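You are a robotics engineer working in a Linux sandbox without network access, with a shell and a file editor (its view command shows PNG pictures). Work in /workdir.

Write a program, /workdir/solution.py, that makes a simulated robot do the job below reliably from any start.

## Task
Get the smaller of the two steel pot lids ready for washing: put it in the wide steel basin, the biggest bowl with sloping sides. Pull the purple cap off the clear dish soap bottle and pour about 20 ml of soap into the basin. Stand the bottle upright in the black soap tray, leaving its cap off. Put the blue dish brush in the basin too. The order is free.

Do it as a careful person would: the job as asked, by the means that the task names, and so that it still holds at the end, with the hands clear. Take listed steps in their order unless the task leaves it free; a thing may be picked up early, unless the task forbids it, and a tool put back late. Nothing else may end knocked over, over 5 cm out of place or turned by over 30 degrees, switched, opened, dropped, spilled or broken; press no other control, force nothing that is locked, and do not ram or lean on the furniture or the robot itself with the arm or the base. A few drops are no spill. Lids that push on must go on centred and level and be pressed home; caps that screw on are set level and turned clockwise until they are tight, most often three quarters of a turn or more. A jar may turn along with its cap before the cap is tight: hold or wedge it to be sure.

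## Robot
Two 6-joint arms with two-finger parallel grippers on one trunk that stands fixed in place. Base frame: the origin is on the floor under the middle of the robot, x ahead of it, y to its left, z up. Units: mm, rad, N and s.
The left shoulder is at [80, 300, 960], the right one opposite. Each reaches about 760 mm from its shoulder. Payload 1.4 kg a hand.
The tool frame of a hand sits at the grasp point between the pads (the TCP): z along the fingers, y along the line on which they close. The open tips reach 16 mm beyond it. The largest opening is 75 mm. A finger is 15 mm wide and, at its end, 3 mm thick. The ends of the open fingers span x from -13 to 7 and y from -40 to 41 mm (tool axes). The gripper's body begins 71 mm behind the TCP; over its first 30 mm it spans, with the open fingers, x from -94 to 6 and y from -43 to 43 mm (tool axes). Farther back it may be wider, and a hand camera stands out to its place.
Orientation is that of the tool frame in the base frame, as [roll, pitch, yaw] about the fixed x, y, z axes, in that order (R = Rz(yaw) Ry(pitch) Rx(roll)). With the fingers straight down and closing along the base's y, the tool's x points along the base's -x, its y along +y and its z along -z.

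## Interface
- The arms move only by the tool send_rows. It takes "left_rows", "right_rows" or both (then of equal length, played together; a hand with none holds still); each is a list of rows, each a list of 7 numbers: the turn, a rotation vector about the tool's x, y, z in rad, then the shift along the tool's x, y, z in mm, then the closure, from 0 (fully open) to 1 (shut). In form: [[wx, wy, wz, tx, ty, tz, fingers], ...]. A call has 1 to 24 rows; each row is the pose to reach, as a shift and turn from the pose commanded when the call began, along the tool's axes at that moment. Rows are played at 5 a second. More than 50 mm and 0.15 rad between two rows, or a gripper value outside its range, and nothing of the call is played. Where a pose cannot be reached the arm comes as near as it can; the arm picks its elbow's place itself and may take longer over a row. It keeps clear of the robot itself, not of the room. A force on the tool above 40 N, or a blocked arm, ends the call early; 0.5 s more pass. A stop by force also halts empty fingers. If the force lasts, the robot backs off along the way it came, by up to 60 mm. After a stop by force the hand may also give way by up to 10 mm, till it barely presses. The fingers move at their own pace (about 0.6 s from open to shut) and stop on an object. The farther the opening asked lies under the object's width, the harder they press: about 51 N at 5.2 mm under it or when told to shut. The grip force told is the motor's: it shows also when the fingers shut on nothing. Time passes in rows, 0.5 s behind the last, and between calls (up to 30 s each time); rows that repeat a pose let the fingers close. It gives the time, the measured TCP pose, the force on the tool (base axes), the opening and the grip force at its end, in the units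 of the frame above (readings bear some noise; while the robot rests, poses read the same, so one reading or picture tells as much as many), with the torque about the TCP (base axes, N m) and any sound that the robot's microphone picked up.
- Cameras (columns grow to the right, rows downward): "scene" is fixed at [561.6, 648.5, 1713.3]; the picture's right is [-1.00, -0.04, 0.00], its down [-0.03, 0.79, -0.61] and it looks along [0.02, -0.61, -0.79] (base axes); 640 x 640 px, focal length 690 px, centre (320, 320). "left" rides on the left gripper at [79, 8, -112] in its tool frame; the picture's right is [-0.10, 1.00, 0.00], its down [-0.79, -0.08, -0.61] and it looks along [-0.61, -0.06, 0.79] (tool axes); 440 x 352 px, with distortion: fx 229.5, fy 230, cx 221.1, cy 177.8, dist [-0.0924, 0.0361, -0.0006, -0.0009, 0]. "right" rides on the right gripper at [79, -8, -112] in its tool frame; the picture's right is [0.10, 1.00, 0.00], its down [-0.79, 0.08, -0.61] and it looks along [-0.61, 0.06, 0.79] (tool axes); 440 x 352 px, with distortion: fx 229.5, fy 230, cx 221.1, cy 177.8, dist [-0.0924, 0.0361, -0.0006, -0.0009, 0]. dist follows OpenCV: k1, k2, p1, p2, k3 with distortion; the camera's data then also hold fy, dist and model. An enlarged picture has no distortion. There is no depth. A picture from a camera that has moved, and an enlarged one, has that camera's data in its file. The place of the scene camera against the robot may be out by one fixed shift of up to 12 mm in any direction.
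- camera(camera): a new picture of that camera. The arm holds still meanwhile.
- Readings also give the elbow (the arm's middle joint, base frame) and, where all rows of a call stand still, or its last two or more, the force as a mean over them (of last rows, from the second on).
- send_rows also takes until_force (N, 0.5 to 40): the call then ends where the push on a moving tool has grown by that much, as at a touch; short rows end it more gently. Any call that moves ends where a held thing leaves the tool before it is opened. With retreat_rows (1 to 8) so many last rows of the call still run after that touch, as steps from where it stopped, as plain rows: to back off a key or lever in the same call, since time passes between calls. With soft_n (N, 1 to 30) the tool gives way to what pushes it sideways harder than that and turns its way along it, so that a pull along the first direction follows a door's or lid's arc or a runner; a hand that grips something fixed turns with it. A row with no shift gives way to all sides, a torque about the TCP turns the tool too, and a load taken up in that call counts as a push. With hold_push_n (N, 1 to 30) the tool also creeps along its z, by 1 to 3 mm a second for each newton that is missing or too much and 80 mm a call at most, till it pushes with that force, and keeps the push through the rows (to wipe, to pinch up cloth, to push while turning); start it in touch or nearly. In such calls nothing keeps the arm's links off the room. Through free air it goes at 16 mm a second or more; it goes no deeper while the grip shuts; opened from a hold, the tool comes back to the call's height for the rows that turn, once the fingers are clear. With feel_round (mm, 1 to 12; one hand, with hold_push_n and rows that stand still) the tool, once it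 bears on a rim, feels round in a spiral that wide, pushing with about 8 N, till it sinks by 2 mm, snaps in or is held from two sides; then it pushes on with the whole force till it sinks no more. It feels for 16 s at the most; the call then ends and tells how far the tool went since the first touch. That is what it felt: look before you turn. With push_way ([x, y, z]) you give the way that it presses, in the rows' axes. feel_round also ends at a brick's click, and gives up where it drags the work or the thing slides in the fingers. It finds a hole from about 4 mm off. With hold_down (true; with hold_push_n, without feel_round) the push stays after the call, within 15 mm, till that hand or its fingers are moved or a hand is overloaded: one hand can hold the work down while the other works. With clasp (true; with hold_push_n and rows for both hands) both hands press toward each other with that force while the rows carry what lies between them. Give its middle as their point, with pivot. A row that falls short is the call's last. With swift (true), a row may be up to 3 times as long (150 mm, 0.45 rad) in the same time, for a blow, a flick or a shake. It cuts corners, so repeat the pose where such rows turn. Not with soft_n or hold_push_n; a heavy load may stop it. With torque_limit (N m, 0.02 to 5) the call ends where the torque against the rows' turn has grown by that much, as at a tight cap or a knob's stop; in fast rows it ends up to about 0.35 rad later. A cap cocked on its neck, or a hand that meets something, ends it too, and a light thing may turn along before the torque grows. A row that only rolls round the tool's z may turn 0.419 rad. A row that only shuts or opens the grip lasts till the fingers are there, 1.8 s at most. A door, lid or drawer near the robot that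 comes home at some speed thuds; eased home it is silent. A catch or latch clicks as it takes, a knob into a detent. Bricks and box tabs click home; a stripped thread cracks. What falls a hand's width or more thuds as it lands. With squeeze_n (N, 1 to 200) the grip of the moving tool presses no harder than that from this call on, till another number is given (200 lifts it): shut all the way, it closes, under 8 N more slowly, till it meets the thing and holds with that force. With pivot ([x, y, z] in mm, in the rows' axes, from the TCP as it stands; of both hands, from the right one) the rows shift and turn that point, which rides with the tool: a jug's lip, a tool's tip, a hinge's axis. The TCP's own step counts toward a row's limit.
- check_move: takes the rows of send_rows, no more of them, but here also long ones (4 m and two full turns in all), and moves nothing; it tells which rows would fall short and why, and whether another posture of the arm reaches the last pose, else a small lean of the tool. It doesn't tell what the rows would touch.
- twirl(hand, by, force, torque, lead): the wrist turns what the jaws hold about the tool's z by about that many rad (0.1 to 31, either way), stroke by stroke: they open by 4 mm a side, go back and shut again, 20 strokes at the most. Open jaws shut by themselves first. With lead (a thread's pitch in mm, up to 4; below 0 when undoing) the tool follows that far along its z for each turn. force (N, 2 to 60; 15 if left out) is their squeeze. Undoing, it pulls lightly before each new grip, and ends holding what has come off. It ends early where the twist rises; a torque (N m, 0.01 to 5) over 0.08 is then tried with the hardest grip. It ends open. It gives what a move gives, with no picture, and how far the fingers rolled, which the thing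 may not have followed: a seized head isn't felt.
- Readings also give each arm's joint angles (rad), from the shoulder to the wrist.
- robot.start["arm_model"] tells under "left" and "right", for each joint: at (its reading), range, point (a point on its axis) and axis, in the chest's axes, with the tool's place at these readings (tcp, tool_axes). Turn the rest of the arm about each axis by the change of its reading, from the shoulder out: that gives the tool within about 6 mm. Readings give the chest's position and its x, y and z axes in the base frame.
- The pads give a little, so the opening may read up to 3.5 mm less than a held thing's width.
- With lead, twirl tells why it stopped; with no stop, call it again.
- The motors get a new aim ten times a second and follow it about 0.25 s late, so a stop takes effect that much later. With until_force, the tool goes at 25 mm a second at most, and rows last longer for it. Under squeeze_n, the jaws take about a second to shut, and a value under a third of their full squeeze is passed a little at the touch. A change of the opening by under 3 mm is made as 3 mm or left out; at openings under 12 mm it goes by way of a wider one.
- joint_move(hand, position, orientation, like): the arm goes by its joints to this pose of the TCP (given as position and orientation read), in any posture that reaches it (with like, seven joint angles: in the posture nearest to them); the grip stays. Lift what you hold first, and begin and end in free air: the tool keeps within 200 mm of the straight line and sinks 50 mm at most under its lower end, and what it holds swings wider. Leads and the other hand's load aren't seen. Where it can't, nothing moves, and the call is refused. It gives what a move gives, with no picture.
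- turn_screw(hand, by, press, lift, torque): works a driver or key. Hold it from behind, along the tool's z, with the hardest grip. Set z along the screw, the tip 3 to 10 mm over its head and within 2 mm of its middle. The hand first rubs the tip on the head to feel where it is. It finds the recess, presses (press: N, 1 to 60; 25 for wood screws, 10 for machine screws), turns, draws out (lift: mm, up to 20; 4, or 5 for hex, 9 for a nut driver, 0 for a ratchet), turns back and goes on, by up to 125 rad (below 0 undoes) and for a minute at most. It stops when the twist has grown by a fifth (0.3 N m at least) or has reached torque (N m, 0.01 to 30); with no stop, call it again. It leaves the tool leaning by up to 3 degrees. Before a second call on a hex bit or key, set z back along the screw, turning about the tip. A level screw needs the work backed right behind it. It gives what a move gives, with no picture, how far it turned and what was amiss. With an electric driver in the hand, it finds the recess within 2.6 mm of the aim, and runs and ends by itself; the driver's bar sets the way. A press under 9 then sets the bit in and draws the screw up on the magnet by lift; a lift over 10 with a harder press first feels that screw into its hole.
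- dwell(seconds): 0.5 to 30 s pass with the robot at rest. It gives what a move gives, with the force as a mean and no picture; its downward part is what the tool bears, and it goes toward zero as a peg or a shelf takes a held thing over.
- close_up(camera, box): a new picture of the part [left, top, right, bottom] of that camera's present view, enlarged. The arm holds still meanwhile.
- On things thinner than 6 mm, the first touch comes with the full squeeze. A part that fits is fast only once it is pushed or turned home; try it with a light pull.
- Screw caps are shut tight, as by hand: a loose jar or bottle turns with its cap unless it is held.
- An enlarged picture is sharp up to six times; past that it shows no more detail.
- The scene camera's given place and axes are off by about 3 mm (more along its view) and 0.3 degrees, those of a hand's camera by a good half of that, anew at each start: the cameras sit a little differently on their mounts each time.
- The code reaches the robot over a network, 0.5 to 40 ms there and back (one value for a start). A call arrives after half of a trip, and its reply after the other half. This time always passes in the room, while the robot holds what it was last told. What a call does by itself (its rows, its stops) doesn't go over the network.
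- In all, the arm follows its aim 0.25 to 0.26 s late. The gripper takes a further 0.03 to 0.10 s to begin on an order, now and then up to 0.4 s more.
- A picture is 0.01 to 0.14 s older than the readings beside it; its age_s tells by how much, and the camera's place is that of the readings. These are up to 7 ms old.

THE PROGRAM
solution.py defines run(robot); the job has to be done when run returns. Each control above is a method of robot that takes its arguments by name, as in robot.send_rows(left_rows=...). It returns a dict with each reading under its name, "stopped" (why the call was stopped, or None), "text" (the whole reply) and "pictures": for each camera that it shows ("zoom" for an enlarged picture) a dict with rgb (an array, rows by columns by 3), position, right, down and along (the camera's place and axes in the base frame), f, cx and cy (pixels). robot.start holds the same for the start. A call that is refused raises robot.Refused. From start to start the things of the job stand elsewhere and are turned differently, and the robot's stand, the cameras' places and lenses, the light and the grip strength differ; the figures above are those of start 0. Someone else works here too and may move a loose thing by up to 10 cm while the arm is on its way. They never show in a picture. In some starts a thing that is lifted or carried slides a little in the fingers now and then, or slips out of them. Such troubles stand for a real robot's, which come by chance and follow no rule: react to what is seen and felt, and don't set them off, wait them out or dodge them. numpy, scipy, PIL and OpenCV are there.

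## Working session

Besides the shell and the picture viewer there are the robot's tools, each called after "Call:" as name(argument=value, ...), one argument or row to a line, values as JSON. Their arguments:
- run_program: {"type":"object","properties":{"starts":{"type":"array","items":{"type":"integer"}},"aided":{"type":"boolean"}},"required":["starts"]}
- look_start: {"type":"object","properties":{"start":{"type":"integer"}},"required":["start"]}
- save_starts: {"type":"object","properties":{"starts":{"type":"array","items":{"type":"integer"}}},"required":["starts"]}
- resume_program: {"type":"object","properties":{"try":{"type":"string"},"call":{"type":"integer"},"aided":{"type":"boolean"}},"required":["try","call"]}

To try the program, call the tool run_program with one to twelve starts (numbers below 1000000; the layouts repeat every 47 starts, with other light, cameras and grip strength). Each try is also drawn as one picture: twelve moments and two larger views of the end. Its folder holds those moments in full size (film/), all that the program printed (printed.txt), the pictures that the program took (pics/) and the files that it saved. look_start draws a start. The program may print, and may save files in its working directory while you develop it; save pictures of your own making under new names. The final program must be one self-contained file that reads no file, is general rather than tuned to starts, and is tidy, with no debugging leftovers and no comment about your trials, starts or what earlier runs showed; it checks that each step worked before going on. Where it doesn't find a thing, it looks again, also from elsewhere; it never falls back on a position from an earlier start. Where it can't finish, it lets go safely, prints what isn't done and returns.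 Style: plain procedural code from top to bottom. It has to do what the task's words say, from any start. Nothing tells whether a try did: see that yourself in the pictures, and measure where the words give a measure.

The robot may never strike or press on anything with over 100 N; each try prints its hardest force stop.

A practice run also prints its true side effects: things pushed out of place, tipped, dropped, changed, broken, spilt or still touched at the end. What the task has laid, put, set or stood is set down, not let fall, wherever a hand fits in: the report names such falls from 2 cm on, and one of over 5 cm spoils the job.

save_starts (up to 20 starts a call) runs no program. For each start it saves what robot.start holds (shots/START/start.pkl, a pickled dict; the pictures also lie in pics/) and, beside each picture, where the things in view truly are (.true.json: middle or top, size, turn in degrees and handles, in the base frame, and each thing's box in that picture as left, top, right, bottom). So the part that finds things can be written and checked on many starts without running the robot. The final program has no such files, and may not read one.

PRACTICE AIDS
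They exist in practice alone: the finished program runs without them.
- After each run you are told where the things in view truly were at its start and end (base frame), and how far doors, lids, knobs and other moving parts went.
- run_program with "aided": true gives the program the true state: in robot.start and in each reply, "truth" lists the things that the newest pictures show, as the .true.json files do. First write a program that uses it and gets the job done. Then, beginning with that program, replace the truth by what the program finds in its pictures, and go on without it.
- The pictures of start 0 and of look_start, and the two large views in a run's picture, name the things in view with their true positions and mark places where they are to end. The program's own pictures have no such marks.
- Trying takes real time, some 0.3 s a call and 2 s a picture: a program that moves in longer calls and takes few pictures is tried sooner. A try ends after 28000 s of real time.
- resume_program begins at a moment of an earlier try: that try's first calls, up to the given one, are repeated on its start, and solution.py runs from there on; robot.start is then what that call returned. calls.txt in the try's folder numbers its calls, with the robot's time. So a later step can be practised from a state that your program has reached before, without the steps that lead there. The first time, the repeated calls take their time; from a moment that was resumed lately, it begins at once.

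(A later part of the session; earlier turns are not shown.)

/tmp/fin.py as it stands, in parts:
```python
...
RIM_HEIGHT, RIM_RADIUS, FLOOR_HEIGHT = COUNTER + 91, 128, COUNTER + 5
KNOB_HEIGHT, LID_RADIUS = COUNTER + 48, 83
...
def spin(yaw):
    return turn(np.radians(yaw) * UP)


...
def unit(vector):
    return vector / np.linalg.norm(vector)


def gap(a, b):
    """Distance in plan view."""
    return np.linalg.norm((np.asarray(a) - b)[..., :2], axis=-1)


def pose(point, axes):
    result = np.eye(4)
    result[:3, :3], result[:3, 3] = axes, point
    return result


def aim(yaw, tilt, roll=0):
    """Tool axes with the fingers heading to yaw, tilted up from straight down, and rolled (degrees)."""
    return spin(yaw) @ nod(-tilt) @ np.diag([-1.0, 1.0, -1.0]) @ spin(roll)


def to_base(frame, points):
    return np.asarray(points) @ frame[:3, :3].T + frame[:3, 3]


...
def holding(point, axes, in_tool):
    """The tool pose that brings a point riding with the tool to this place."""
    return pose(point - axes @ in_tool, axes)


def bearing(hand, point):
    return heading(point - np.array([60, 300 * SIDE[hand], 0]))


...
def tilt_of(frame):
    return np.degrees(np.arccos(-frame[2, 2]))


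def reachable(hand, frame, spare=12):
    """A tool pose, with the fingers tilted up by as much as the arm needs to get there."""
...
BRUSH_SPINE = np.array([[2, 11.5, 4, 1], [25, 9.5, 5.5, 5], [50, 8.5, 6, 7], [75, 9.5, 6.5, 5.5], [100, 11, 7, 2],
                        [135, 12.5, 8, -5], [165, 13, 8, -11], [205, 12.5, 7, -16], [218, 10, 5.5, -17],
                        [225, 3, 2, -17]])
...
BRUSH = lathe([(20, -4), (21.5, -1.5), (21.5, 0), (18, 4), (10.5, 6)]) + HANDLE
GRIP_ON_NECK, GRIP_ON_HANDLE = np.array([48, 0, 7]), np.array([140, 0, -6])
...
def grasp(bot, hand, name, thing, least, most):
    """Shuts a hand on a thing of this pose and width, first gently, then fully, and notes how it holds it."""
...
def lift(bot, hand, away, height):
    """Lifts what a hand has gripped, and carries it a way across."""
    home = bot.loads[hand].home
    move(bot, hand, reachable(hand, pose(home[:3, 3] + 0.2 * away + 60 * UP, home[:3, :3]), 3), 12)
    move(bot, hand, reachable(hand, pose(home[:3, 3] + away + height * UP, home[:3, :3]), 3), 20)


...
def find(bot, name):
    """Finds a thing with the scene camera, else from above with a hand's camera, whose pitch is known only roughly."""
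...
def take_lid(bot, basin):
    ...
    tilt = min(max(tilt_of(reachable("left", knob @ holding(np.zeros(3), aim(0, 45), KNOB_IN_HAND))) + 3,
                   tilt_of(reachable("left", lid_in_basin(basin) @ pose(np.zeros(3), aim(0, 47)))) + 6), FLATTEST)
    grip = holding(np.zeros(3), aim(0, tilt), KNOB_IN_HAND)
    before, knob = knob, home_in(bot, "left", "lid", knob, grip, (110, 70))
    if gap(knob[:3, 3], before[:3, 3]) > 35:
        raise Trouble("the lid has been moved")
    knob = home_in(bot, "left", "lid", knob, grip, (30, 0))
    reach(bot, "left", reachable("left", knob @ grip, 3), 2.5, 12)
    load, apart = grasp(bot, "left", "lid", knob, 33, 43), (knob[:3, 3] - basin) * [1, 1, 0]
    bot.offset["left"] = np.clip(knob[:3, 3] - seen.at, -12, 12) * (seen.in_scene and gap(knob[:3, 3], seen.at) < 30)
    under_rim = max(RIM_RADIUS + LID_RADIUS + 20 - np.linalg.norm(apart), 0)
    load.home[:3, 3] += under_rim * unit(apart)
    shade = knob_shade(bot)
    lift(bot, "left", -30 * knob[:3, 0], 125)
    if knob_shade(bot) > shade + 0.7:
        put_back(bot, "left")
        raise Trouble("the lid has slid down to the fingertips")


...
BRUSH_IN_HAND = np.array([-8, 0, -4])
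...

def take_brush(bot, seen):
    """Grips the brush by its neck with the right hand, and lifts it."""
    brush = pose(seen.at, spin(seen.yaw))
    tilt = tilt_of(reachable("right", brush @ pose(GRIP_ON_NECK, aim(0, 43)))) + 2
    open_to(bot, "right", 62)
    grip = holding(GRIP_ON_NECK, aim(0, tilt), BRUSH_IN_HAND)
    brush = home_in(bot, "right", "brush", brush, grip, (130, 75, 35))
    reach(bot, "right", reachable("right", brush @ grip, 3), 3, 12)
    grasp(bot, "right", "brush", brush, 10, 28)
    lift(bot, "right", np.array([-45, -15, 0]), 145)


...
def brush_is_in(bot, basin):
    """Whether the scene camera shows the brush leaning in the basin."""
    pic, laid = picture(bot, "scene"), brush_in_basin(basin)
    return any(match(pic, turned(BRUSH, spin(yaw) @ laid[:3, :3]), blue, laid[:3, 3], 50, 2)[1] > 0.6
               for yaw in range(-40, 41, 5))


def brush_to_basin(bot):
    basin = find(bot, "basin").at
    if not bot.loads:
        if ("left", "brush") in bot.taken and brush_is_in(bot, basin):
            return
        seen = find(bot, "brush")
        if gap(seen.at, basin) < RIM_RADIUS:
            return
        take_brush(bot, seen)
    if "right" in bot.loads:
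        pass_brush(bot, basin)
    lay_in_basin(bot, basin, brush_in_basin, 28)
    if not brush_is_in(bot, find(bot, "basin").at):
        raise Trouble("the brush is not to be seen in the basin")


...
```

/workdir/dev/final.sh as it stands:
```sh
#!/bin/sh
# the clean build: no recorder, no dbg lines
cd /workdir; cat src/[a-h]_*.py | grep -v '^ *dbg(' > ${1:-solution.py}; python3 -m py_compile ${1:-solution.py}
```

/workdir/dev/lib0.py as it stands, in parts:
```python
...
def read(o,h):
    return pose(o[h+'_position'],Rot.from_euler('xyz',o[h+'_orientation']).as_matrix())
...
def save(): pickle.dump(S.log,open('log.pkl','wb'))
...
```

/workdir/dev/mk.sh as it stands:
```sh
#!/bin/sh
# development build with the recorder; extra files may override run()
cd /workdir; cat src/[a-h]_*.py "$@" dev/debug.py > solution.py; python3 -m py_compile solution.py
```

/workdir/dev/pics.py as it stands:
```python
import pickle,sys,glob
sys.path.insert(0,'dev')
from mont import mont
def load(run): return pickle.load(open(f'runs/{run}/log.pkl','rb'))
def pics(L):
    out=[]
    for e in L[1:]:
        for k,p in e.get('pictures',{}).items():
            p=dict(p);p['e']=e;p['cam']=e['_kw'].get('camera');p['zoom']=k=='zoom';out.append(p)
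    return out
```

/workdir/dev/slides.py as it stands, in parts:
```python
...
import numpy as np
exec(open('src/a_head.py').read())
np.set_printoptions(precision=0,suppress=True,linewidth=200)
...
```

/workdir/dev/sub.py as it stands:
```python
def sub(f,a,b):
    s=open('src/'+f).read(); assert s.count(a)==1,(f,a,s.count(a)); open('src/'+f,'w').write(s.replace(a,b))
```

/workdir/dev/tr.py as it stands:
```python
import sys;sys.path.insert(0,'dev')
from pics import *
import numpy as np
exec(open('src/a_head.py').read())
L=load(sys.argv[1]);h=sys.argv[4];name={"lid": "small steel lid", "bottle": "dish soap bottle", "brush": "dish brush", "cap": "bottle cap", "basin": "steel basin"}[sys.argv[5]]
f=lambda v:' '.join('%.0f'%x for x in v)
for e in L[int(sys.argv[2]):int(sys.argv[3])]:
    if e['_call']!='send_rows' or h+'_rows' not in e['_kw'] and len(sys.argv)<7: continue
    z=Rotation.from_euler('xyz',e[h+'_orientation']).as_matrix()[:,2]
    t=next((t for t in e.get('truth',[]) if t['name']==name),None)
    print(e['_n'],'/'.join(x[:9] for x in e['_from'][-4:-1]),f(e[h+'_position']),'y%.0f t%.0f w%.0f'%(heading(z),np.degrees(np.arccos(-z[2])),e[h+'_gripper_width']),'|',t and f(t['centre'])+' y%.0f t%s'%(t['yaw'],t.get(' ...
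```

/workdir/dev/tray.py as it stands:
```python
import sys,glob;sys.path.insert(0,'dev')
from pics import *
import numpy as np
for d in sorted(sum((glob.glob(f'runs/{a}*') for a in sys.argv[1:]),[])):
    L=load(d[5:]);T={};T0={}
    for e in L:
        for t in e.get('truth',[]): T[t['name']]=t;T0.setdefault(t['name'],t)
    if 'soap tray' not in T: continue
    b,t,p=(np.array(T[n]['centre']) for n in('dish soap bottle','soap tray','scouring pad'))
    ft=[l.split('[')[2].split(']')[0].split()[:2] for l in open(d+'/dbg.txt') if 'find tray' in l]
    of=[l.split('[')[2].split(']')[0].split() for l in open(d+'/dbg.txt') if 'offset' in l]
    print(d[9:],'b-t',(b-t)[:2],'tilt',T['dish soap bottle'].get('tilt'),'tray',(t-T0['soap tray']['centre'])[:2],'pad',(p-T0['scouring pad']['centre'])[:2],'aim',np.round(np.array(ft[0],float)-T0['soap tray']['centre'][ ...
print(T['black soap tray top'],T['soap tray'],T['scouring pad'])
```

Call:
run_program(
  starts=[137,145,146,147,150,151,152,155,157,158,159,160],
  aided=true,
)

```text
start 137: the program ran to its end; ended at 398 s after 256 calls; force stops 0; side effects: none; picture: runs/069_start137/film.png
truly, at the start (base frame, mm): small steel lid middle [780.0, 374.0, 887.0], turned 159.0 degrees; steel basin middle [690.0, 110.0, 905.0], turned -180.0 degrees; dish soap bottle middle [720.0, -70.0, 942.0], turned -178.0 degrees; black soap tray top [670.0, -270.0, 863.0], turned 180.0 degrees; dish brush middle [670.0, -130.0, 880.0], turned -180.0 degrees; soap tray middle [675.0, -269.0, 877.0], turned 180.0 degrees; scouring pad middle [696.0, -279.0, 870.0]; bottle cap middle [720.0, -70.0, 1015.0], turned -178.0 degrees
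truly, at the end (base frame, mm): small steel lid middle [686.0, 113.0, 895.0], turned 133.0 degrees; steel basin middle [689.0, 111.0, 905.0], turned 179.0 degrees; dish soap bottle middle [606.0, -280.0, 945.0], turned -150.0 degrees; black soap tray top [670.0, -270.0, 863.0], turned 180.0 degrees; dish brush middle [664.0, 158.0, 934.0], turned -17.0 degrees; soap tray middle [675.0, -269.0, 877.0], turned 180.0 degrees; bottle cap middle [633.0, 478.0, 872.0], turned -6.0 degrees; scouring pad middle [696.0, -279.0, 870.0]
truly, parts that move: top drawer slides from 0 (shut) to 515 (open) mm: -0 at the start, -0 to -0 on the way, -0 at the end; second drawer slides from 0 (shut) to 515 (open) mm: 0 at the start, 0 to 0 on the way, 0 at the end; kettle switch turns from 0 (shut) to 14 (open) degrees: 0 at the start, 0 to 0 on the way, 0 at the end; right low cupboard door turns from 0 (shut) to 108 (open) degrees: 0 at the start, 0 to 0 on the way, 0 at the end

start 145: the program ran to its end; ended at 395 s after 260 calls; force stops 0; side effects: none; picture: runs/069_start145/film.png
truly, at the start (base frame, mm): small steel lid middle [723.0, 447.0, 887.0], turned 42.0 degrees; steel basin middle [740.0, 110.0, 905.0], turned -180.0 degrees; dish soap bottle middle [654.0, -61.0, 942.0], turned -174.0 degrees; black soap tray top [720.0, -270.0, 863.0], turned 180.0 degrees; dish brush middle [720.0, -130.0, 880.0], turned -180.0 degrees; soap tray middle [725.0, -269.0, 877.0], turned 180.0 degrees; scouring pad middle [746.0, -279.0, 870.0]; bottle cap middle [654.0, -61.0, 1015.0], turned -174.0 degrees
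truly, at the end (base frame, mm): small steel lid middle [739.0, 107.0, 895.0], turned 8.0 degrees; steel basin middle [742.0, 109.0, 905.0], turned 180.0 degrees; dish soap bottle middle [659.0, -293.0, 945.0], turned -147.0 degrees; black soap tray top [720.0, -270.0, 863.0], turned -180.0 degrees; dish brush middle [710.0, 151.0, 933.0], turned -9.0 degrees; bottle cap middle [671.0, 285.0, 872.0], turned -24.0 degrees; soap tray middle [725.0, -269.0, 877.0], turned -180.0 degrees; scouring pad middle [746.0, -279.0, 870.0]
truly, parts that move: top drawer slides from 0 (shut) to 515 (open) mm: -0 at the start, -0 to -0 on the way, -0 at the end; right low cupboard door turns from 0 (shut) to 108 (open) degrees: 0 at the start, 0 to 0 on the way, 0 at the end; kettle switch turns from 0 (shut) to 14 (open) degrees: 0 at the start, 0 to 0 on the way, 0 at the end; second drawer slides from 0 (shut) to 515 (open) mm: 0 at the start, 0 to 0 on the way, 0 at the end

start 146: the program ran to its end; ended at 373 s after 246 calls; force stops 0; side effects: none; picture: runs/069_start146/film.png
truly, at the start (base frame, mm): small steel lid middle [729.0, 377.0, 887.0], turned 17.0 degrees; steel basin middle [690.0, 110.0, 905.0], turned -180.0 degrees; dish soap bottle middle [650.0, -70.0, 942.0], turned 180.0 degrees; black soap tray top [670.0, -270.0, 863.0], turned 180.0 degrees; dish brush middle [670.0, -130.0, 880.0], turned -180.0 degrees; soap tray middle [675.0, -269.0, 877.0], turned 180.0 degrees; scouring pad middle [696.0, -279.0, 870.0]; bottle cap middle [650.0, -70.0, 1015.0], turned 180.0 degrees; kitchen scale tare button middle [614.0, 675.0, 879.0], slid to -0.0 (shut 0.0, open 2.0)
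truly, at the end (base frame, mm): small steel lid middle [686.0, 111.0, 895.0], turned -5.0 degrees; steel basin middle [690.0, 110.0, 905.0], turned -180.0 degrees; dish soap bottle middle [610.0, -299.0, 945.0], turned -149.0 degrees; black soap tray top [670.0, -270.0, 863.0], turned -180.0 degrees; dish brush middle [666.0, 145.0, 933.0], turned -16.0 degrees; soap tray middle [675.0, -269.0, 877.0], turned -180.0 degrees; bottle cap middle [630.0, 501.0, 872.0], turned -6.0 degrees; scouring pad middle [696.0, -279.0, 870.0]
truly, parts that move: kitchen scale tare button slides from 0 (shut) to 2 (open) mm: -0 at the start, -0 to -0 on the way, -0 at the end; top drawer slides from 0 (shut) to 515 (open) mm: -0 at the start, -0 to -0 on the way, -0 at the end; second drawer slides from 0 (shut) to 515 (open) mm: 0 at the start, 0 to 0 on the way, 0 at the end; kettle switch turns from 0 (shut) to 14 (open) degrees: 0 at the start, 0 to 0 on the way, 0 at the end; right low cupboard door turns from 0 (shut) to 108 (open) degrees: 0 at the start, 0 to 0 on the way, 0 at the end
  [28] STOP stopped in row 6 (right hand): the held thing left the tool; the commanded pose is now the measured one
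Mishap: stopped in row 6 (right hand): the held thing left the tool; the commanded pose is now the measured one

start 147: the program ran to its end; ended at 546 s after 382 calls; force stops 0; side effects: none; picture: runs/069_start147/film.png
truly, at the start (base frame, mm): small steel lid middle [628.0, 419.0, 887.0], turned -24.0 degrees; steel basin middle [640.0, 110.0, 905.0], turned -180.0 degrees; dish soap bottle middle [643.0, -64.0, 942.0], turned -8.0 degrees; black soap tray top [620.0, -270.0, 863.0], turned 180.0 degrees; dish brush middle [620.0, -130.0, 880.0], turned -180.0 degrees; soap tray middle [625.0, -269.0, 877.0], turned 180.0 degrees; scouring pad middle [646.0, -279.0, 870.0]; kitchen scale tare button middle [564.0, 675.0, 879.0], slid to -0.0 (shut 0.0, open 2.0); bottle cap middle [643.0, -64.0, 1015.0], turned -8.0 degrees; kitchen scale middle [650.0, 730.0, 869.0], turned -90.0 degrees; steel tumbler middle [810.0, -400.0, 911.0], turned 180.0 degrees; top drawer middle [779.0, -145.0, 724.0], slid to -0.0 (shut 0.0, open 515.0)
truly, at the end (base frame, mm): small steel lid middle [642.0, 103.0, 895.0], turned -54.0 degrees; steel basin middle [645.0, 105.0, 905.0], turned -178.0 degrees; dish soap bottle middle [561.0, -288.0, 945.0], turned 32.0 degrees; black soap tray top [620.0, -270.0, 863.0], turned -180.0 degrees; dish brush middle [621.0, 134.0, 931.0], turned -14.0 degrees; soap tray middle [625.0, -269.0, 877.0], turned -180.0 degrees; scouring pad middle [646.0, -279.0, 870.0]; bottle cap middle [568.0, 546.0, 872.0], turned -179.0 degrees
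truly, parts that move: kitchen scale tare button slides from 0 (shut) to 2 (open) mm: -0 at the start, -0 to -0 on the way, -0 at the end; top drawer slides from 0 (shut) to 515 (open) mm: -0 at the start, -0 to -0 on the way, -0 at the end; second drawer slides from 0 (shut) to 515 (open) mm: 0 at the start, 0 to 0 on the way, 0 at the end; kettle switch turns from 0 (shut) to 14 (open) degrees: 0 at the start, 0 to 0 on the way, 0 at the end; right low cupboard door turns from 0 (shut) to 108 (open) degrees: 0 at the start, 0 to 0 on the way, 0 at the end
  [23] STOP stopped in row 6 (right hand): the held thing left the tool; the commanded pose is now the measured one
Mishap: stopped in row 6 (right hand): the held thing left the tool; the commanded pose is now the measured one
Mishap: the lid has slid down to the fingertips
Mishap: the lid has slid down to the fingertips
Mishap: the lid has been moved

start 150: the program ran to its end; ended at 394 s after 265 calls; force stops 0; side effects: brush on the floor; picture: runs/069_start150/film.png
truly, at the start (base frame, mm): small steel lid middle [660.0, 388.0, 887.0], turned 111.0 degrees; steel basin middle [690.0, 110.0, 905.0], turned -180.0 degrees; dish soap bottle middle [650.0, -70.0, 942.0], turned 180.0 degrees; black soap tray top [670.0, -270.0, 863.0], turned 180.0 degrees; dish brush middle [670.0, -130.0, 880.0], turned -180.0 degrees; soap tray middle [675.0, -269.0, 877.0], turned 180.0 degrees; scouring pad middle [696.0, -279.0, 870.0]; kitchen scale tare button middle [614.0, 675.0, 879.0], slid to -0.0 (shut 0.0, open 2.0); bottle cap middle [650.0, -70.0, 1015.0], turned 180.0 degrees; kitchen scale middle [700.0, 730.0, 869.0], turned -90.0 degrees
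truly, at the end (base frame, mm): small steel lid middle [686.0, 108.0, 895.0], turned 85.0 degrees; steel basin middle [690.0, 110.0, 905.0], turned 180.0 degrees; dish soap bottle middle [606.0, -270.0, 945.0], turned -151.0 degrees; black soap tray top [670.0, -270.0, 863.0], turned 180.0 degrees; dish brush middle [164.0, -148.0, 48.0], turned -90.0 degrees; soap tray middle [675.0, -269.0, 877.0], turned 180.0 degrees; bottle cap middle [614.0, 529.0, 872.0], turned 1.0 degrees; scouring pad middle [696.0, -279.0, 870.0]
truly, parts that move: kitchen scale tare button slides from 0 (shut) to 2 (open) mm: -0 at the start, -0 to -0 on the way, -0 at the end; top drawer slides from 0 (shut) to 515 (open) mm: -0 at the start, -0 to -0 on the way, -0 at the end; second drawer slides from 0 (shut) to 515 (open) mm: 0 at the start, 0 to 0 on the way, 0 at the end; right low cupboard door turns from 0 (shut) to 108 (open) degrees: 0 at the start, 0 to 0 on the way, 0 at the end
Mishap: the lid has slid down to the fingertips
  [225] STOP stopped in row 5 (right hand): the held thing left the tool; the commanded pose is now the measured one
Mishap: stopped in row 5 (right hand): the held thing left the tool; the commanded pose is now the measured one
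Mishap: the brush is not to be seen
Mishap: the brush is not to be seen
Mishap: the brush is not to be seen
Mishap: the brush is not to be seen
Mishap: the brush is not to be seen
Not done: put the brush in the basin

start 151: the program ran to its end; ended at 380 s after 230 calls; force stops 0; side effects: none; picture: runs/069_start151/film.png
truly, at the start (base frame, mm): small steel lid middle [645.0, 393.0, 887.0], turned -89.0 degrees; steel basin middle [690.0, 60.0, 905.0], turned -180.0 degrees; dish soap bottle middle [607.0, -110.0, 942.0], turned -160.0 degrees; black soap tray top [670.0, -320.0, 863.0], turned 180.0 degrees; dish brush middle [670.0, -180.0, 880.0], turned -180.0 degrees; soap tray middle [675.0, -319.0, 877.0], turned 180.0 degrees; kitchen scale tare button middle [614.0, 625.0, 879.0], slid to -0.0 (shut 0.0, open 2.0); scouring pad middle [696.0, -329.0, 870.0]; bottle cap middle [607.0, -110.0, 1015.0], turned -160.0 degrees; kitchen scale middle [700.0, 680.0, 869.0], turned -90.0 degrees
truly, at the end (base frame, mm): small steel lid middle [685.0, 62.0, 896.0], turned -118.0 degrees; steel basin middle [690.0, 60.0, 905.0], turned -180.0 degrees; dish soap bottle middle [597.0, -326.0, 945.0], turned -143.0 degrees; black soap tray top [670.0, -320.0, 863.0], turned -180.0 degrees; dish brush middle [667.0, 110.0, 934.0], turned -22.0 degrees; bottle cap middle [620.0, 262.0, 872.0], turned -22.0 degrees; soap tray middle [675.0, -320.0, 877.0], turned -180.0 degrees; scouring pad middle [696.0, -329.0, 870.0]; kitchen scale tare button middle [614.0, 625.0, 879.0], slid to -0.0 (shut 0.0, open 2.0)
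truly, parts that move: kitchen scale tare button slides from 0 (shut) to 2 (open) mm: -0 at the start, -0 to -0 on the way, -0 at the end; top drawer slides from 0 (shut) to 515 (open) mm: -0 at the start, -0 to -0 on the way, -0 at the end; second drawer slides from 0 (shut) to 515 (open) mm: 0 at the start, 0 to 0 on the way, 0 at the end; right low cupboard door turns from 0 (shut) to 108 (open) degrees: 0 at the start, 0 to 0 on the way, 0 at the end; kettle switch turns from 0 (shut) to 14 (open) degrees: 0 at the start, 0 to 0 on the way, 0 at the end

start 152: the program ran to its end; ended at 354 s after 221 calls; force stops 0; side effects: none; picture: runs/069_start152/film.png
truly, at the start (base frame, mm): small steel lid middle [682.0, 379.0, 887.0], turned -32.0 degrees; steel basin middle [673.0, 83.0, 905.0], turned 86.0 degrees; dish soap bottle middle [705.0, -111.0, 942.0], turned 89.0 degrees; black soap tray top [670.0, -320.0, 863.0], turned 180.0 degrees; dish brush middle [670.0, -180.0, 880.0], turned -180.0 degrees; soap tray middle [675.0, -319.0, 877.0], turned 180.0 degrees; kitchen scale tare button middle [614.0, 625.0, 879.0], slid to -0.0 (shut 0.0, open 2.0); scouring pad middle [696.0, -329.0, 870.0]; bottle cap middle [705.0, -111.0, 1015.0], turned 89.0 degrees; kitchen scale middle [700.0, 680.0, 869.0], turned -90.0 degrees
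truly, at the end (base frame, mm): small steel lid middle [677.0, 87.0, 895.0], turned -61.0 degrees; steel basin middle [681.0, 84.0, 905.0], turned 83.0 degrees; dish soap bottle middle [602.0, -349.0, 945.0], turned 133.0 degrees; dish brush middle [660.0, 120.0, 932.0], turned -20.0 degrees; bottle cap middle [613.0, 501.0, 872.0], turned -87.0 degrees; soap tray middle [675.0, -319.0, 877.0], turned 180.0 degrees; scouring pad middle [696.0, -329.0, 870.0]; kitchen scale tare button middle [614.0, 625.0, 879.0], slid to -0.0 (shut 0.0, open 2.0)
truly, parts that move: kitchen scale tare button slides from 0 (shut) to 2 (open) mm: -0 at the start, -0 to -0 on the way, -0 at the end; top drawer slides from 0 (shut) to 515 (open) mm: -0 at the start, -0 to -0 on the way, -0 at the end; second drawer slides from 0 (shut) to 515 (open) mm: 0 at the start, 0 to 0 on the way, 0 at the end; kettle switch turns from 0 (shut) to 14 (open) degrees: 0 at the start, 0 to 0 on the way, 0 at the end; induction plate heat dial turns from 210 (shut) to 0 (open) degrees: 210 at the start, 210 to 210 on the way, 210 at the end

start 155: the program ran to its end; ended at 385 s after 237 calls; force stops 0; side effects: none; picture: runs/069_start155/film.png
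truly, at the start (base frame, mm): small steel lid middle [682.0, 385.0, 887.0], turned 65.0 degrees; steel basin middle [640.0, 110.0, 905.0], turned -180.0 degrees; dish soap bottle middle [600.0, -70.0, 942.0], turned 180.0 degrees; black soap tray top [620.0, -270.0, 863.0], turned 180.0 degrees; dish brush middle [620.0, -130.0, 880.0], turned -180.0 degrees; soap tray middle [625.0, -269.0, 877.0], turned 180.0 degrees; scouring pad middle [646.0, -279.0, 870.0]; kitchen scale tare button middle [564.0, 675.0, 879.0], slid to -0.0 (shut 0.0, open 2.0); bottle cap middle [600.0, -70.0, 1015.0], turned 180.0 degrees; kitchen scale middle [650.0, 730.0, 869.0], turned -90.0 degrees; steel tumbler middle [810.0, -400.0, 911.0], turned 180.0 degrees; top drawer middle [779.0, -145.0, 724.0], slid to -0.0 (shut 0.0, open 515.0)
truly, at the end (base frame, mm): small steel lid middle [637.0, 109.0, 895.0], turned 40.0 degrees; steel basin middle [641.0, 109.0, 905.0], turned -179.0 degrees; dish soap bottle middle [547.0, -263.0, 945.0], turned -153.0 degrees; black soap tray top [620.0, -270.0, 863.0], turned 180.0 degrees; dish brush middle [617.0, 147.0, 933.0], turned -16.0 degrees; soap tray middle [625.0, -269.0, 877.0], turned 180.0 degrees; bottle cap middle [575.0, 491.0, 872.0], turned -8.0 degrees; scouring pad middle [646.0, -279.0, 870.0]; kitchen scale tare button middle [564.0, 675.0, 879.0], slid to -0.0 (shut 0.0, open 2.0)
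truly, parts that move: kitchen scale tare button slides from 0 (shut) to 2 (open) mm: -0 at the start, -0 to -0 on the way, -0 at the end; top drawer slides from 0 (shut) to 515 (open) mm: -0 at the start, -0 to -0 on the way, -0 at the end; second drawer slides from 0 (shut) to 515 (open) mm: 0 at the start, 0 to 0 on the way, 0 at the end; right low cupboard door turns from 0 (shut) to 108 (open) degrees: 0 at the start, 0 to 0 on the way, 0 at the end; kettle switch turns from 0 (shut) to 14 (open) degrees: 0 at the start, 0 to 0 on the way, 0 at the end

start 157: the program ran to its end; ended at 303 s after 203 calls; force stops 0; side effects: none; picture: runs/069_start157/film.png
truly, at the start (base frame, mm): small steel lid middle [741.0, 401.0, 887.0], turned -77.0 degrees; steel basin middle [690.0, 110.0, 905.0], turned -180.0 degrees; dish soap bottle middle [633.0, -58.0, 942.0], turned 7.0 degrees; black soap tray top [670.0, -270.0, 863.0], turned 180.0 degrees; dish brush middle [670.0, -130.0, 880.0], turned -180.0 degrees; soap tray middle [675.0, -269.0, 877.0], turned 180.0 degrees; scouring pad middle [696.0, -279.0, 870.0]; bottle cap middle [633.0, -58.0, 1015.0], turned 7.0 degrees
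truly, at the end (base frame, mm): small steel lid middle [687.0, 112.0, 895.0], turned -109.0 degrees; steel basin middle [690.0, 110.0, 905.0], turned -180.0 degrees; dish soap bottle middle [605.0, -297.0, 945.0], turned 39.0 degrees; black soap tray top [670.0, -270.0, 863.0], turned 180.0 degrees; dish brush middle [704.0, -44.0, 880.0], turned 179.0 degrees; bottle cap middle [618.0, 489.0, 872.0], turned -179.0 degrees; soap tray middle [675.0, -269.0, 877.0], turned 180.0 degrees; scouring pad middle [696.0, -279.0, 870.0]
truly, parts that move: top drawer slides from 0 (shut) to 515 (open) mm: -0 at the start, -0 to -0 on the way, -0 at the end; second drawer slides from 0 (shut) to 515 (open) mm: 0 at the start, 0 to 0 on the way, 0 at the end; right low cupboard door turns from 0 (shut) to 108 (open) degrees: 0 at the start, 0 to 0 on the way, 0 at the end; kettle switch turns from 0 (shut) to 14 (open) degrees: 0 at the start, 0 to 0 on the way, 0 at the end
Mishap: the brush is not where it was

start 158: the program ran to its end; ended at 390 s after 236 calls; force stops 0; side effects: none; picture: runs/069_start158/film.png
truly, at the start (base frame, mm): small steel lid middle [745.0, 323.0, 887.0], turned -64.0 degrees; steel basin middle [690.0, 60.0, 905.0], turned -180.0 degrees; dish soap bottle middle [597.0, -112.0, 942.0], turned 167.0 degrees; black soap tray top [670.0, -320.0, 863.0], turned 180.0 degrees; dish brush middle [670.0, -180.0, 880.0], turned -180.0 degrees; soap tray middle [675.0, -319.0, 877.0], turned 180.0 degrees; scouring pad middle [696.0, -329.0, 870.0]; bottle cap middle [597.0, -112.0, 1015.0], turned 167.0 degrees
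truly, at the end (base frame, mm): small steel lid middle [686.0, 62.0, 895.0], turned -88.0 degrees; steel basin middle [690.0, 60.0, 905.0], turned -180.0 degrees; dish soap bottle middle [608.0, -332.0, 945.0], turned -149.0 degrees; black soap tray top [670.0, -320.0, 863.0], turned -180.0 degrees; dish brush middle [669.0, 104.0, 933.0], turned -23.0 degrees; bottle cap middle [630.0, 436.0, 872.0], turned -12.0 degrees; soap tray middle [675.0, -320.0, 877.0], turned -180.0 degrees; scouring pad middle [696.0, -329.0, 870.0]
truly, parts that move: top drawer slides from 0 (shut) to 515 (open) mm: -0 at the start, -0 to -0 on the way, -0 at the end; right low cupboard door turns from 0 (shut) to 108 (open) degrees: 0 at the start, 0 to 0 on the way, 0 at the end; second drawer slides from 0 (shut) to 515 (open) mm: 0 at the start, 0 to 0 on the way, 0 at the end

start 159: the program ran to its end; ended at 364 s after 227 calls; force stops 0; side effects: none; picture: runs/069_start159/film.png
truly, at the start (base frame, mm): small steel lid middle [661.0, 435.0, 887.0], turned -167.0 degrees; steel basin middle [690.0, 110.0, 905.0], turned -180.0 degrees; dish soap bottle middle [688.0, -62.0, 942.0], turned -178.0 degrees; black soap tray top [670.0, -270.0, 863.0], turned 180.0 degrees; dish brush middle [670.0, -130.0, 880.0], turned -180.0 degrees; soap tray middle [675.0, -269.0, 877.0], turned 180.0 degrees; scouring pad middle [696.0, -279.0, 870.0]; kitchen scale tare button middle [614.0, 675.0, 879.0], slid to -0.0 (shut 0.0, open 2.0); bottle cap middle [688.0, -62.0, 1015.0], turned -178.0 degrees; kitchen scale middle [700.0, 730.0, 869.0], turned -90.0 degrees
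truly, at the end (base frame, mm): small steel lid middle [691.0, 113.0, 895.0], turned 161.0 degrees; steel basin middle [695.0, 111.0, 905.0], turned 178.0 degrees; dish soap bottle middle [602.0, -290.0, 945.0], turned -149.0 degrees; black soap tray top [670.0, -271.0, 863.0], turned 180.0 degrees; dish brush middle [668.0, 157.0, 934.0], turned -14.0 degrees; soap tray middle [675.0, -271.0, 877.0], turned 180.0 degrees; scouring pad middle [696.0, -280.0, 870.0]
truly, parts that move: kitchen scale tare button slides from 0 (shut) to 2 (open) mm: -0 at the start, -0 to -0 on the way, -0 at the end; top drawer slides from 0 (shut) to 515 (open) mm: -0 at the start, -0 to -0 on the way, -0 at the end; second drawer slides from 0 (shut) to 515 (open) mm: 0 at the start, 0 to 0 on the way, 0 at the end; right low cupboard door turns from 0 (shut) to 108 (open) degrees: 0 at the start, 0 to 0 on the way, 0 at the end; kettle switch turns from 0 (shut) to 14 (open) degrees: 0 at the start, 0 to 0 on the way, 0 at the end

start 160: the program ran to its end; ended at 357 s after 227 calls; force stops 0; side effects: none; picture: runs/069_start160/film.png
truly, at the start (base frame, mm): small steel lid middle [611.0, 520.0, 887.0], turned -30.0 degrees; steel basin middle [640.0, 160.0, 905.0], turned -180.0 degrees; dish soap bottle middle [600.0, -20.0, 942.0], turned 180.0 degrees; black soap tray top [620.0, -220.0, 863.0], turned 180.0 degrees; dish brush middle [620.0, -80.0, 880.0], turned -180.0 degrees; soap tray middle [625.0, -219.0, 877.0], turned 180.0 degrees; scouring pad middle [646.0, -229.0, 870.0]; kitchen scale tare button middle [564.0, 725.0, 879.0], slid to -0.0 (shut 0.0, open 2.0); bottle cap middle [600.0, -20.0, 1015.0], turned 180.0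 degrees; kitchen scale middle [650.0, 780.0, 869.0], turned -90.0 degrees; steel tumbler middle [810.0, -350.0, 911.0], turned 180.0 degrees
truly, at the end (base frame, mm): small steel lid middle [639.0, 159.0, 895.0], turned -64.0 degrees; steel basin middle [643.0, 158.0, 905.0], turned -180.0 degrees; dish soap bottle middle [561.0, -224.0, 945.0], turned -149.0 degrees; black soap tray top [620.0, -220.0, 863.0], turned 180.0 degrees; dish brush middle [620.0, 191.0, 932.0], turned -18.0 degrees; bottle cap middle [583.0, 353.0, 872.0], turned -23.0 degrees; soap tray middle [625.0, -219.0, 877.0], turned 180.0 degrees; scouring pad middle [646.0, -229.0, 870.0]
truly, parts that move: kitchen scale tare button slides from 0 (shut) to 2 (open) mm: -0 at the start, -0 to -0 on the way, -0 at the end; top drawer slides from 0 (shut) to 515 (open) mm: -0 at the start, -0 to -0 on the way, -0 at the end; second drawer slides from 0 (shut) to 515 (open) mm: 0 at the start, 0 to 0 on the way, 0 at the end; right low cupboard door turns from 0 (shut) to 108 (open) degrees: 0 at the start, 0 to 0 on the way, 0 at the end; kettle switch turns from 0 (shut) to 14 (open) degrees: 0 at the start, 0 to 0 on the way, 0 at the end
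```

```bash
cd /workdir && tail -32 runs/069_start150/dbg.txt | head -22; python3 dev/tr.py 069_start150 205 230 right brush; echo; tail -12 runs/069_start157/dbg.txt
```

```text
[212] find basin [682. 116. 951.] 0 0.8
[213] find brush [ 568.3 -135.   885. ] 4.0 0.75
[216] sight brush [ 572.5 -123.9  899.2] [ 4.3 11.1 14.2] [ 0.  0. -3.] 0.89
[218] sight brush [ 573.6 -125.7  896.7] [ 1.  -1.8 -2.5] [ 0.  0. -3.] 0.89
[220] sight brush [ 574.7 -128.3  895.3] [ 1.2 -2.6 -1.4] [ 0.  0. -3.] 0.89
[223] grasp brush 16.0
[225] TROUBLE brush_to_basin stopped in row 5 (right hand): the held thing left the tool; the commanded pose is now the measured one
[229] find basin [682. 116. 951.] 0 0.8
[230] find brush [595.9  53.2 885. ] -86.0 0.2
[232] survey brush [595.9  53.2 885. ] -86.0 0.2
[234] survey brush [595.9  53.2 885. ] -86.0 0.2
[235] TROUBLE brush_to_basin the brush is not to be seen
[236] find basin [682. 116. 951.] 0 0.8
[237] find brush [593.1 128.9 885. ] -84.0 0.26
[239] survey brush [593.1 128.9 885. ] -84.0 0.26
[241] survey brush [593.1 128.9 885. ] -84.0 0.26
[242] TROUBLE brush_to_basin the brush is not to be seen
[243] find basin [682. 116. 951.] 0 0.8
[244] find brush [ 901.5 -740.1  885. ] -6.0 0.23
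[246] survey brush [ 901.5 -740.1  885. ] -6.0 0.23
[248] survey brush [ 901.5 -740.1  885. ] -6.0 0.23
[249] TROUBLE brush_to_basin the brush is not to be seen
211 let_go/park/move 343 -320 1029 y0 t40 w75 | 670 -130 880 y-180 t0 
214 brush_to_/take_brus/open_to 344 -320 1029 y0 t40 w62 | 670 -130 880 y-180 t0 
215 home_in/reach/move 519 -141 974 y4 t45 w62 | 670 -130 880 y-180 t0 
217 home_in/reach/move 568 -123 955 y1 t45 w62 | 670 -130 880 y-180 t0 
219 home_in/reach/move 592 -123 920 y1 t45 w62 | 670 -130 880 y-180 t0 
221 take_brus/reach/move 619 -129 893 y0 t45 w62 | 670 -130 880 y-180 t0 
222 brush_to_/take_brus/grasp 622 -128 894 y1 t45 w16 | 670 -131 880 y179 t1 
223 brush_to_/take_brus/grasp 622 -128 894 y1 t45 w16 | 670 -131 880 y179 t1 
224 take_brus/lift/move 610 -132 933 y0 t43 w16 | 655 -136 904 y178 t9 
225 take_brus/lift/move 585 -141 1024 y1 t46 w0 | 154 -145 81 y-85 t103 STOP
226 attempt/recover/open_to 585 -141 1024 y1 t46 w30 | 164 -148 49 y-90 t16 
227 park/reach/move 567 -143 1115 y2 t49 w30 | 164 -148 48 y-91 t15 
228 recover/park/move 346 -318 1030 y-1 t40 w30 | 164 -148 48 y-91 t14 

[180] find basin [682. 110. 951.] 0 0.87
[181] find brush [ 565.5 -134.6  885. ] 2.0 0.93
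[184] sight brush [ 594.  -123.3  873.4] [ 28.5  11.3 -11.6] [ 0.  0. -6.] 0.64
[186] sight brush [ 578.  -122.3  881.9] [-16.1   1.    8.5] [ 0.  0. -6.] 0.78
[188] sight brush [ 596.2 -129.   873.5] [18.2 -6.8 -8.4] [ 0.  0. -3.] 0.73
[190] sight brush [694.9 -73.6 864.8] [98.7 55.4 -8.7] [0. 0. 9.] 0.45
[191] sight brush [635.4 -28.8 880.6] [ 39.2 100.2   7.1] [ 0.  0. -6.] 0.44
[191] TROUBLE brush_to_basin the brush is not where it was
[195] find basin [682. 110. 951.] 0 0.86
[196] find brush [600.3 -50.9 885. ] -14.0 0.36
[198] survey brush [690.1  -2.6 885. ] -4.0 0.89
[200] survey brush [654.5 -10.4 885. ] -6.0 0.92
```

```bash
cd /workdir && python3 dev/tr.py 069_start157 180 203 right brush; cat > /tmp/q.py <<'EOF'
import pickle,numpy as np,cv2
from PIL import Image
L=pickle.load(open('runs/069_start157/log.pkl','rb'))
ims=[cv2.resize(list(L[n]['pictures'].values())[0]['rgb'],(440,352)) for n in (184,186,188,190,191,198,200)]
p=L[196]['pictures']['scene']['rgb']; ims.append(cv2.resize(p[150:426,130:475],(440,352)));ims.append(ims[0]*0)
Image.fromarray(np.vstack([np.hstack(ims[i:i+3]) for i in range(0,len(ims)-2,3)])).save('view/a.png')
EOF
python3 /tmp/q.py
```

```text
182 brush_to_/take_brus/open_to 345 -320 1032 y-0 t40 w62 | 670 -130 880 y-180 t0 
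183 home_in/reach/move 514 -140 968 y2 t44 w62 | 670 -130 880 y-180 t0 
185 home_in/reach/move 551 -118 968 y-4 t46 w62 | 670 -130 880 y-180 t0 
187 home_in/reach/move 568 -122 935 y-4 t45 w62 | 672 -126 880 y180 t3 
189 home_in/reach/move 587 -129 923 y-2 t45 w62 | 704 -44 880 y179 t4 
192 attempt/recover/open_to 590 -128 925 y-1 t45 w75 | 704 -44 880 y179 t4 
193 park/reach/move 574 -129 1035 y-1 t44 w75 | 704 -44 880 y179 t4 
194 recover/park/move 348 -315 1036 y-0 t41 w75 | 704 -44 880 y179 t4 
197 brush_to_/find/move 398 -330 1089 y1 t24 w75 | 704 -44 880 y179 t4 
199 brush_to_/find/move 399 -204 1090 y33 t27 w75 | 704 -44 880 y179 t4 
201 find/park/move 347 -315 1031 y1 t40 w75 | 704 -44 880 y179 t4 
```

View /workdir/view/a.png

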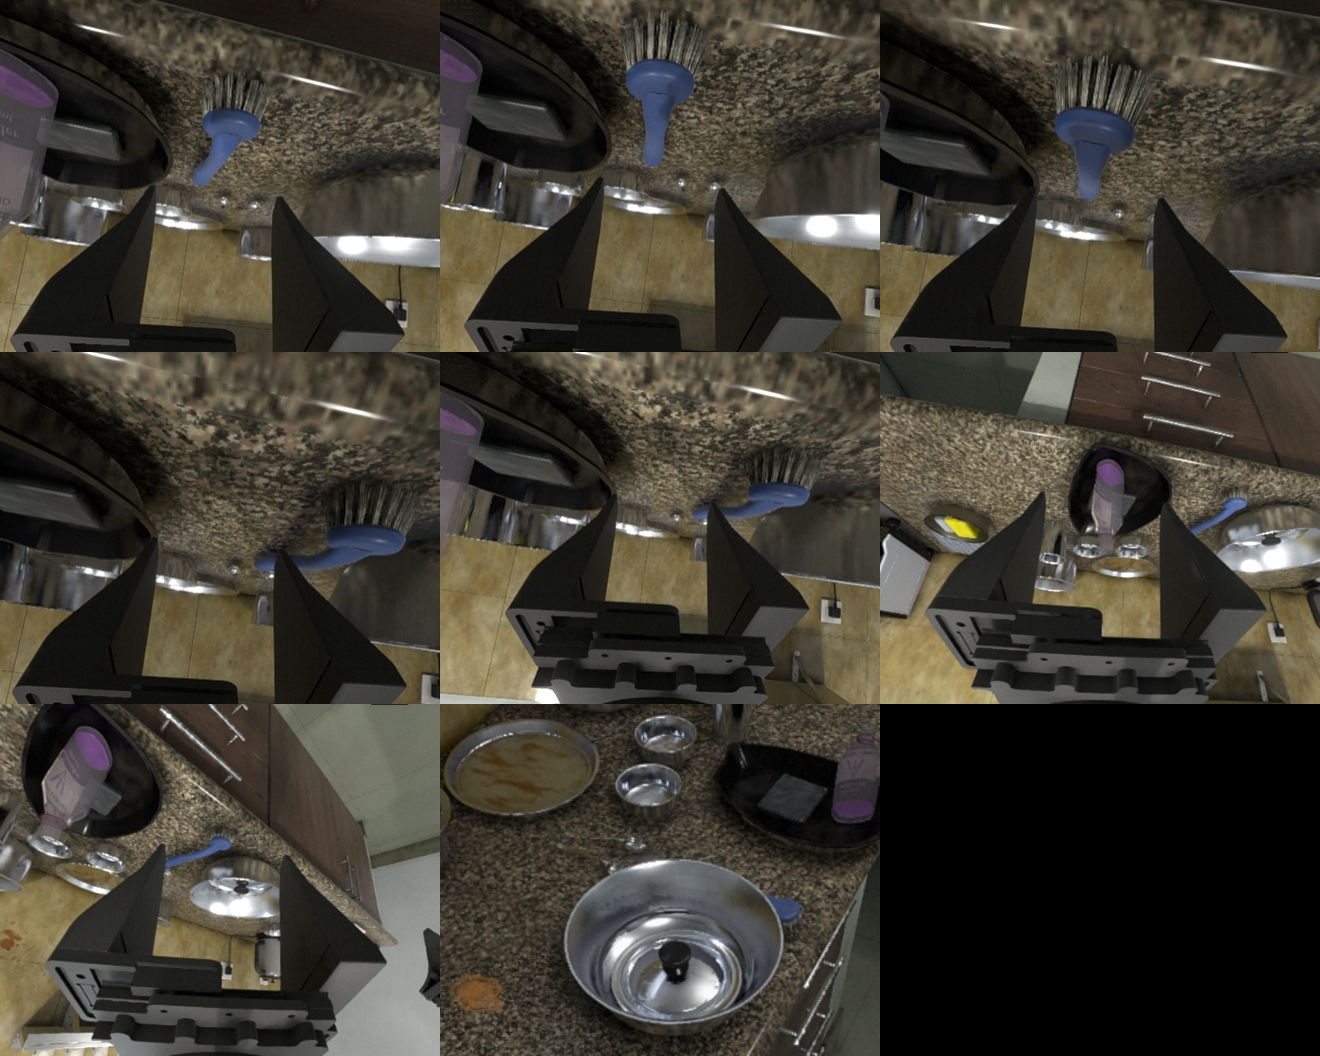

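```bash
cd /workdir && cat > /tmp/ed.py <<'EOF'
import sys; sys.path.insert(0,'dev')
from sub import sub
sub('a_head.py','''def bearing(hand, point):''','''def from_under_rim(basin, point, radius):
    """The shift that takes a thing of this radius out from under the basin's rim."""
    apart = (point - basin) * [1, 1, 0]
    return max(RIM_RADIUS + radius + 20 - np.linalg.norm(apart), 0) * unit(apart)


def bearing(hand, point):''')
sub('f_lid.py','''    load, apart = grasp(bot, "left", "lid", knob, 33, 43), (knob[:3, 3] - basin) * [1, 1, 0]
''','''    load = grasp(bot, "left", "lid", knob, 33, 43)
''')
sub('f_lid.py','''    under_rim = max(RIM_RADIUS + LID_RADIUS + 20 - np.linalg.norm(apart), 0)
    load.home[:3, 3] += under_rim * unit(apart)
''','''    load.home[:3, 3] += from_under_rim(basin, knob[:3, 3], LID_RADIUS)
''')
sub('g_brush.py','def take_brush(bot, seen):','def take_brush(bot, seen, basin):')
sub('g_brush.py','''    grasp(bot, "right", "brush", brush, 10, 28)
    lift(bot, "right", np.array([-45, -15, 0]), 145)
''','''    load = grasp(bot, "right", "brush", brush, 10, 28)
    nearest = min(to_base(brush, BRUSH_SPINE * [1, 0, 0, 0])[:, :3], key=lambda point: gap(point, basin))
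    load.home[:3, 3] += from_under_rim(basin, nearest, 20)
    lift(bot, "right", np.zeros(3), 145)
'''.replace('to_base(brush, BRUSH_SPINE * [1, 0, 0, 0])[:, :3]','to_base(brush, np.vstack(BRUSH))').replace('nearest, 20','nearest, 5'))
sub('g_brush.py','''        if ("left", "brush") in bot.taken and brush_is_in(bot, basin):
            return
        seen = find(bot, "brush")
        if gap(seen.at, basin) < RIM_RADIUS:
            return
        take_brush(bot, seen)
''','''        carried = ("left", "brush") in bot.taken
        if carried and brush_is_in(bot, basin):
            return
        seen = find(bot, "brush")
        if carried and gap(seen.at, basin) < RIM_RADIUS:
            return
        take_brush(bot, seen, basin)
''')
EOF
python3 /tmp/ed.py; dev/final.sh /tmp/fin.py; cat > /tmp/q.py <<'EOF'
exec(open('/tmp/fin.py').read())
for x,y in ((520,-130),(570,-130),(620,-130),(620,-80),(690,-60),(720,-130)):
    brush=pose([x,y,885],spin(0)); tilt = tilt_of(reachable("right", brush @ pose(GRIP_ON_NECK, aim(0, 43)))) + 2
    g=brush@holding(GRIP_ON_NECK, aim(0, tilt), BRUSH_IN_HAND)
    print(x,y,round(tilt),[round(tilt_of(reachable('right',pose(g[:3,3]+[dx,0,h],g[:3,:3]),3))) for dx,h in ((0,60),(0,145),(-45,145))])
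EOF
python3 /tmp/q.py; dev/sum.sh 069 | cut -c1-220; python3 dev/tray.py 069
```

```text
520 -130 45 [45, 45, 45]
570 -130 45 [45, 45, 45]
620 -130 45 [45, 54, 45]
620 -80 50 [50, 58, 50]
690 -60 72 [72, 78, 72]
720 -130 73 [73, 79, 73]
137:  r95.5/95)  r101.0/100) 14.7(14.7) r100.36/100) 17.85(3.15) bo41.0 bo25.2 drag:ti45.08 li39.2 br16.0 br23.6 
145:  r95.5/96)  r101.0/101) 12.6(12.6) r101.34/101) 17.33(4.73) bo41.5 bo25.2 short:ri5.51 drag:ti45.08 li38.9 br15.6 br22.1 
146:  r95.5/97) 3.68(3.68) r100.03/102) 16.8(13.12) bo40.9 TROUBLE:pustopped bo41.2 bo25.4 li39.3 br15.8 br23.1 
147:  r95.5/93) 1.58(1.58) r101.0/98) 4.73(3.15) r105.28/102) 15.75(11.03) r104.89/102) 20.48(4.73) bo41.4 TROUBLE:pustopped bo41.0 short:le3.8 bo25.5 li39.9 TROUBLE:lithe li39.9 TROUBLE:lithe TROUBLE:lithe li39.5 br16.0
150:  r95.5/93)  r101.0/98) 3.15(3.15) r105.77/103) 18.38(15.23) bo41.0 bo25.3 short:ri7.35 short:ri6.99 li39.3 TROUBLE:lithe li39.3 br16.0 TROUBLE:brstopped TROUBLE:brthe TROUBLE:brthe TROUBLE:brthe TROUBLE:brthe TROUBL
151:  r95.5/89)  r101.0/95)  r106.5/100) 11.55(11.55) r107.34/101) 17.85(6.3) bo41.2 bo25.4 OUT:OFREACH li38.9 br15.5 br21.8 
152:  r95.5/99) 6.3(6.3) r98.8/102) 15.75(9.45) r98.65/102) 22.05(6.3) bo62.7 bo25.3 short:ri4.88 short:ri6.75 li39.4 br15.6 br24.2 
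155:  r95.5/91)  r101.0/96)  r106.5/101) 12.08(12.08) r107.09/102) 20.48(8.4) bo41.2 bo25.5 short:le3.02 li39.8 br15.9 br23.5 
157:  r95.5/100) 11.55(11.55) r96.34/101) 18.9(7.35) bo41.2 bo25.6 drag:ti45.08 li39.3 TROUBLE:brthe 
158:  r95.5/93)  r101.0/98) 5.25(5.25) r104.79/101) 14.7(9.45) r104.97/102) 22.58(7.88) bo40.8 bo25.5 li39.8 br15.6 br22.9 
159:  r95.5/93)  r101.0/100) 10.5(10.5) r102.33/100) 17.32(6.83) bo41.2 bo25.3 short:ri9.4 li39.3 br16.1 br23.2 
160:  r95.5/96)  r101.0/100) 7.88(7.88) r103.56/103) 17.85(9.97) bo41.0 bo25.3 li39.4 br16.0 br24.0 
start137 b-t [-69. -11.] tilt 0 tray [0. 0.] pad [0. 0.] aim [-64.  -9.] off -1.4 -3.2 12.6
start145 b-t [-66. -24.] tilt 0 tray [0. 0.] pad [0. 0.] aim [-75. -46.] off 15.5 22.6 9.2
start146 b-t [-65. -30.] tilt 0 tray [0. 0.] pad [0. 0.] aim [-71.  -4.] off 13.2 -15.8 13.3
start147 b-t [-64. -19.] tilt 0 tray [0. 0.] pad [0. 0.] aim [-73. -16.] off 6.3 -9.3 16.8
start150 b-t [-69.  -1.] tilt 0 tray [0. 0.] pad [0. 0.] aim [-75. -12.] off 2.7 6.8 14.5
start151 b-t [-78.  -6.] tilt 0 tray [ 0. -1.] pad [0. 0.] aim [-77. -20.] off 12.6 6. 7.9
start152 b-t [-73. -30.] tilt 0 tray [0. 0.] pad [0. 0.] aim [-68. -10.] off 7.2 -12.1 -5.9
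start155 b-t [-78.   6.] tilt 0 tray [0. 0.] pad [0. 0.] aim [-74. -10.] off 4.1 6.4 12.8
start157 b-t [-70. -28.] tilt 0 tray [0. 0.] pad [0. 0.] aim [-74. -11.] off 12. -3.2 -2.3
start158 b-t [-67. -12.] tilt 0 tray [ 0. -1.] pad [0. 0.] aim [-74. -22.] off 21. 9.1 -1.6
start159 b-t [-73. -19.] tilt 0 tray [ 0. -2.] pad [ 0. -1.] aim [-69. -18.] off -1.3 -1. 16.5
start160 b-t [-64.  -5.] tilt 0 tray [0. 0.] pad [0. 0.] aim [-68. -16.] off -2.4 9. 33.Traceback (most recent call last):
  File "/workdir/dev/tray.py", line 13, in <module>
    print(T['black soap tray top'],T['soap tray'],T['scouring pad'])
          ~^^^^^^^^^^^^^^^^^^^^^^^
KeyError: 'black soap tray top'
```

```bash
cd /workdir && dev/mk.sh && awk 'length>120' /tmp/fin.py
```

```text
(no output)
```

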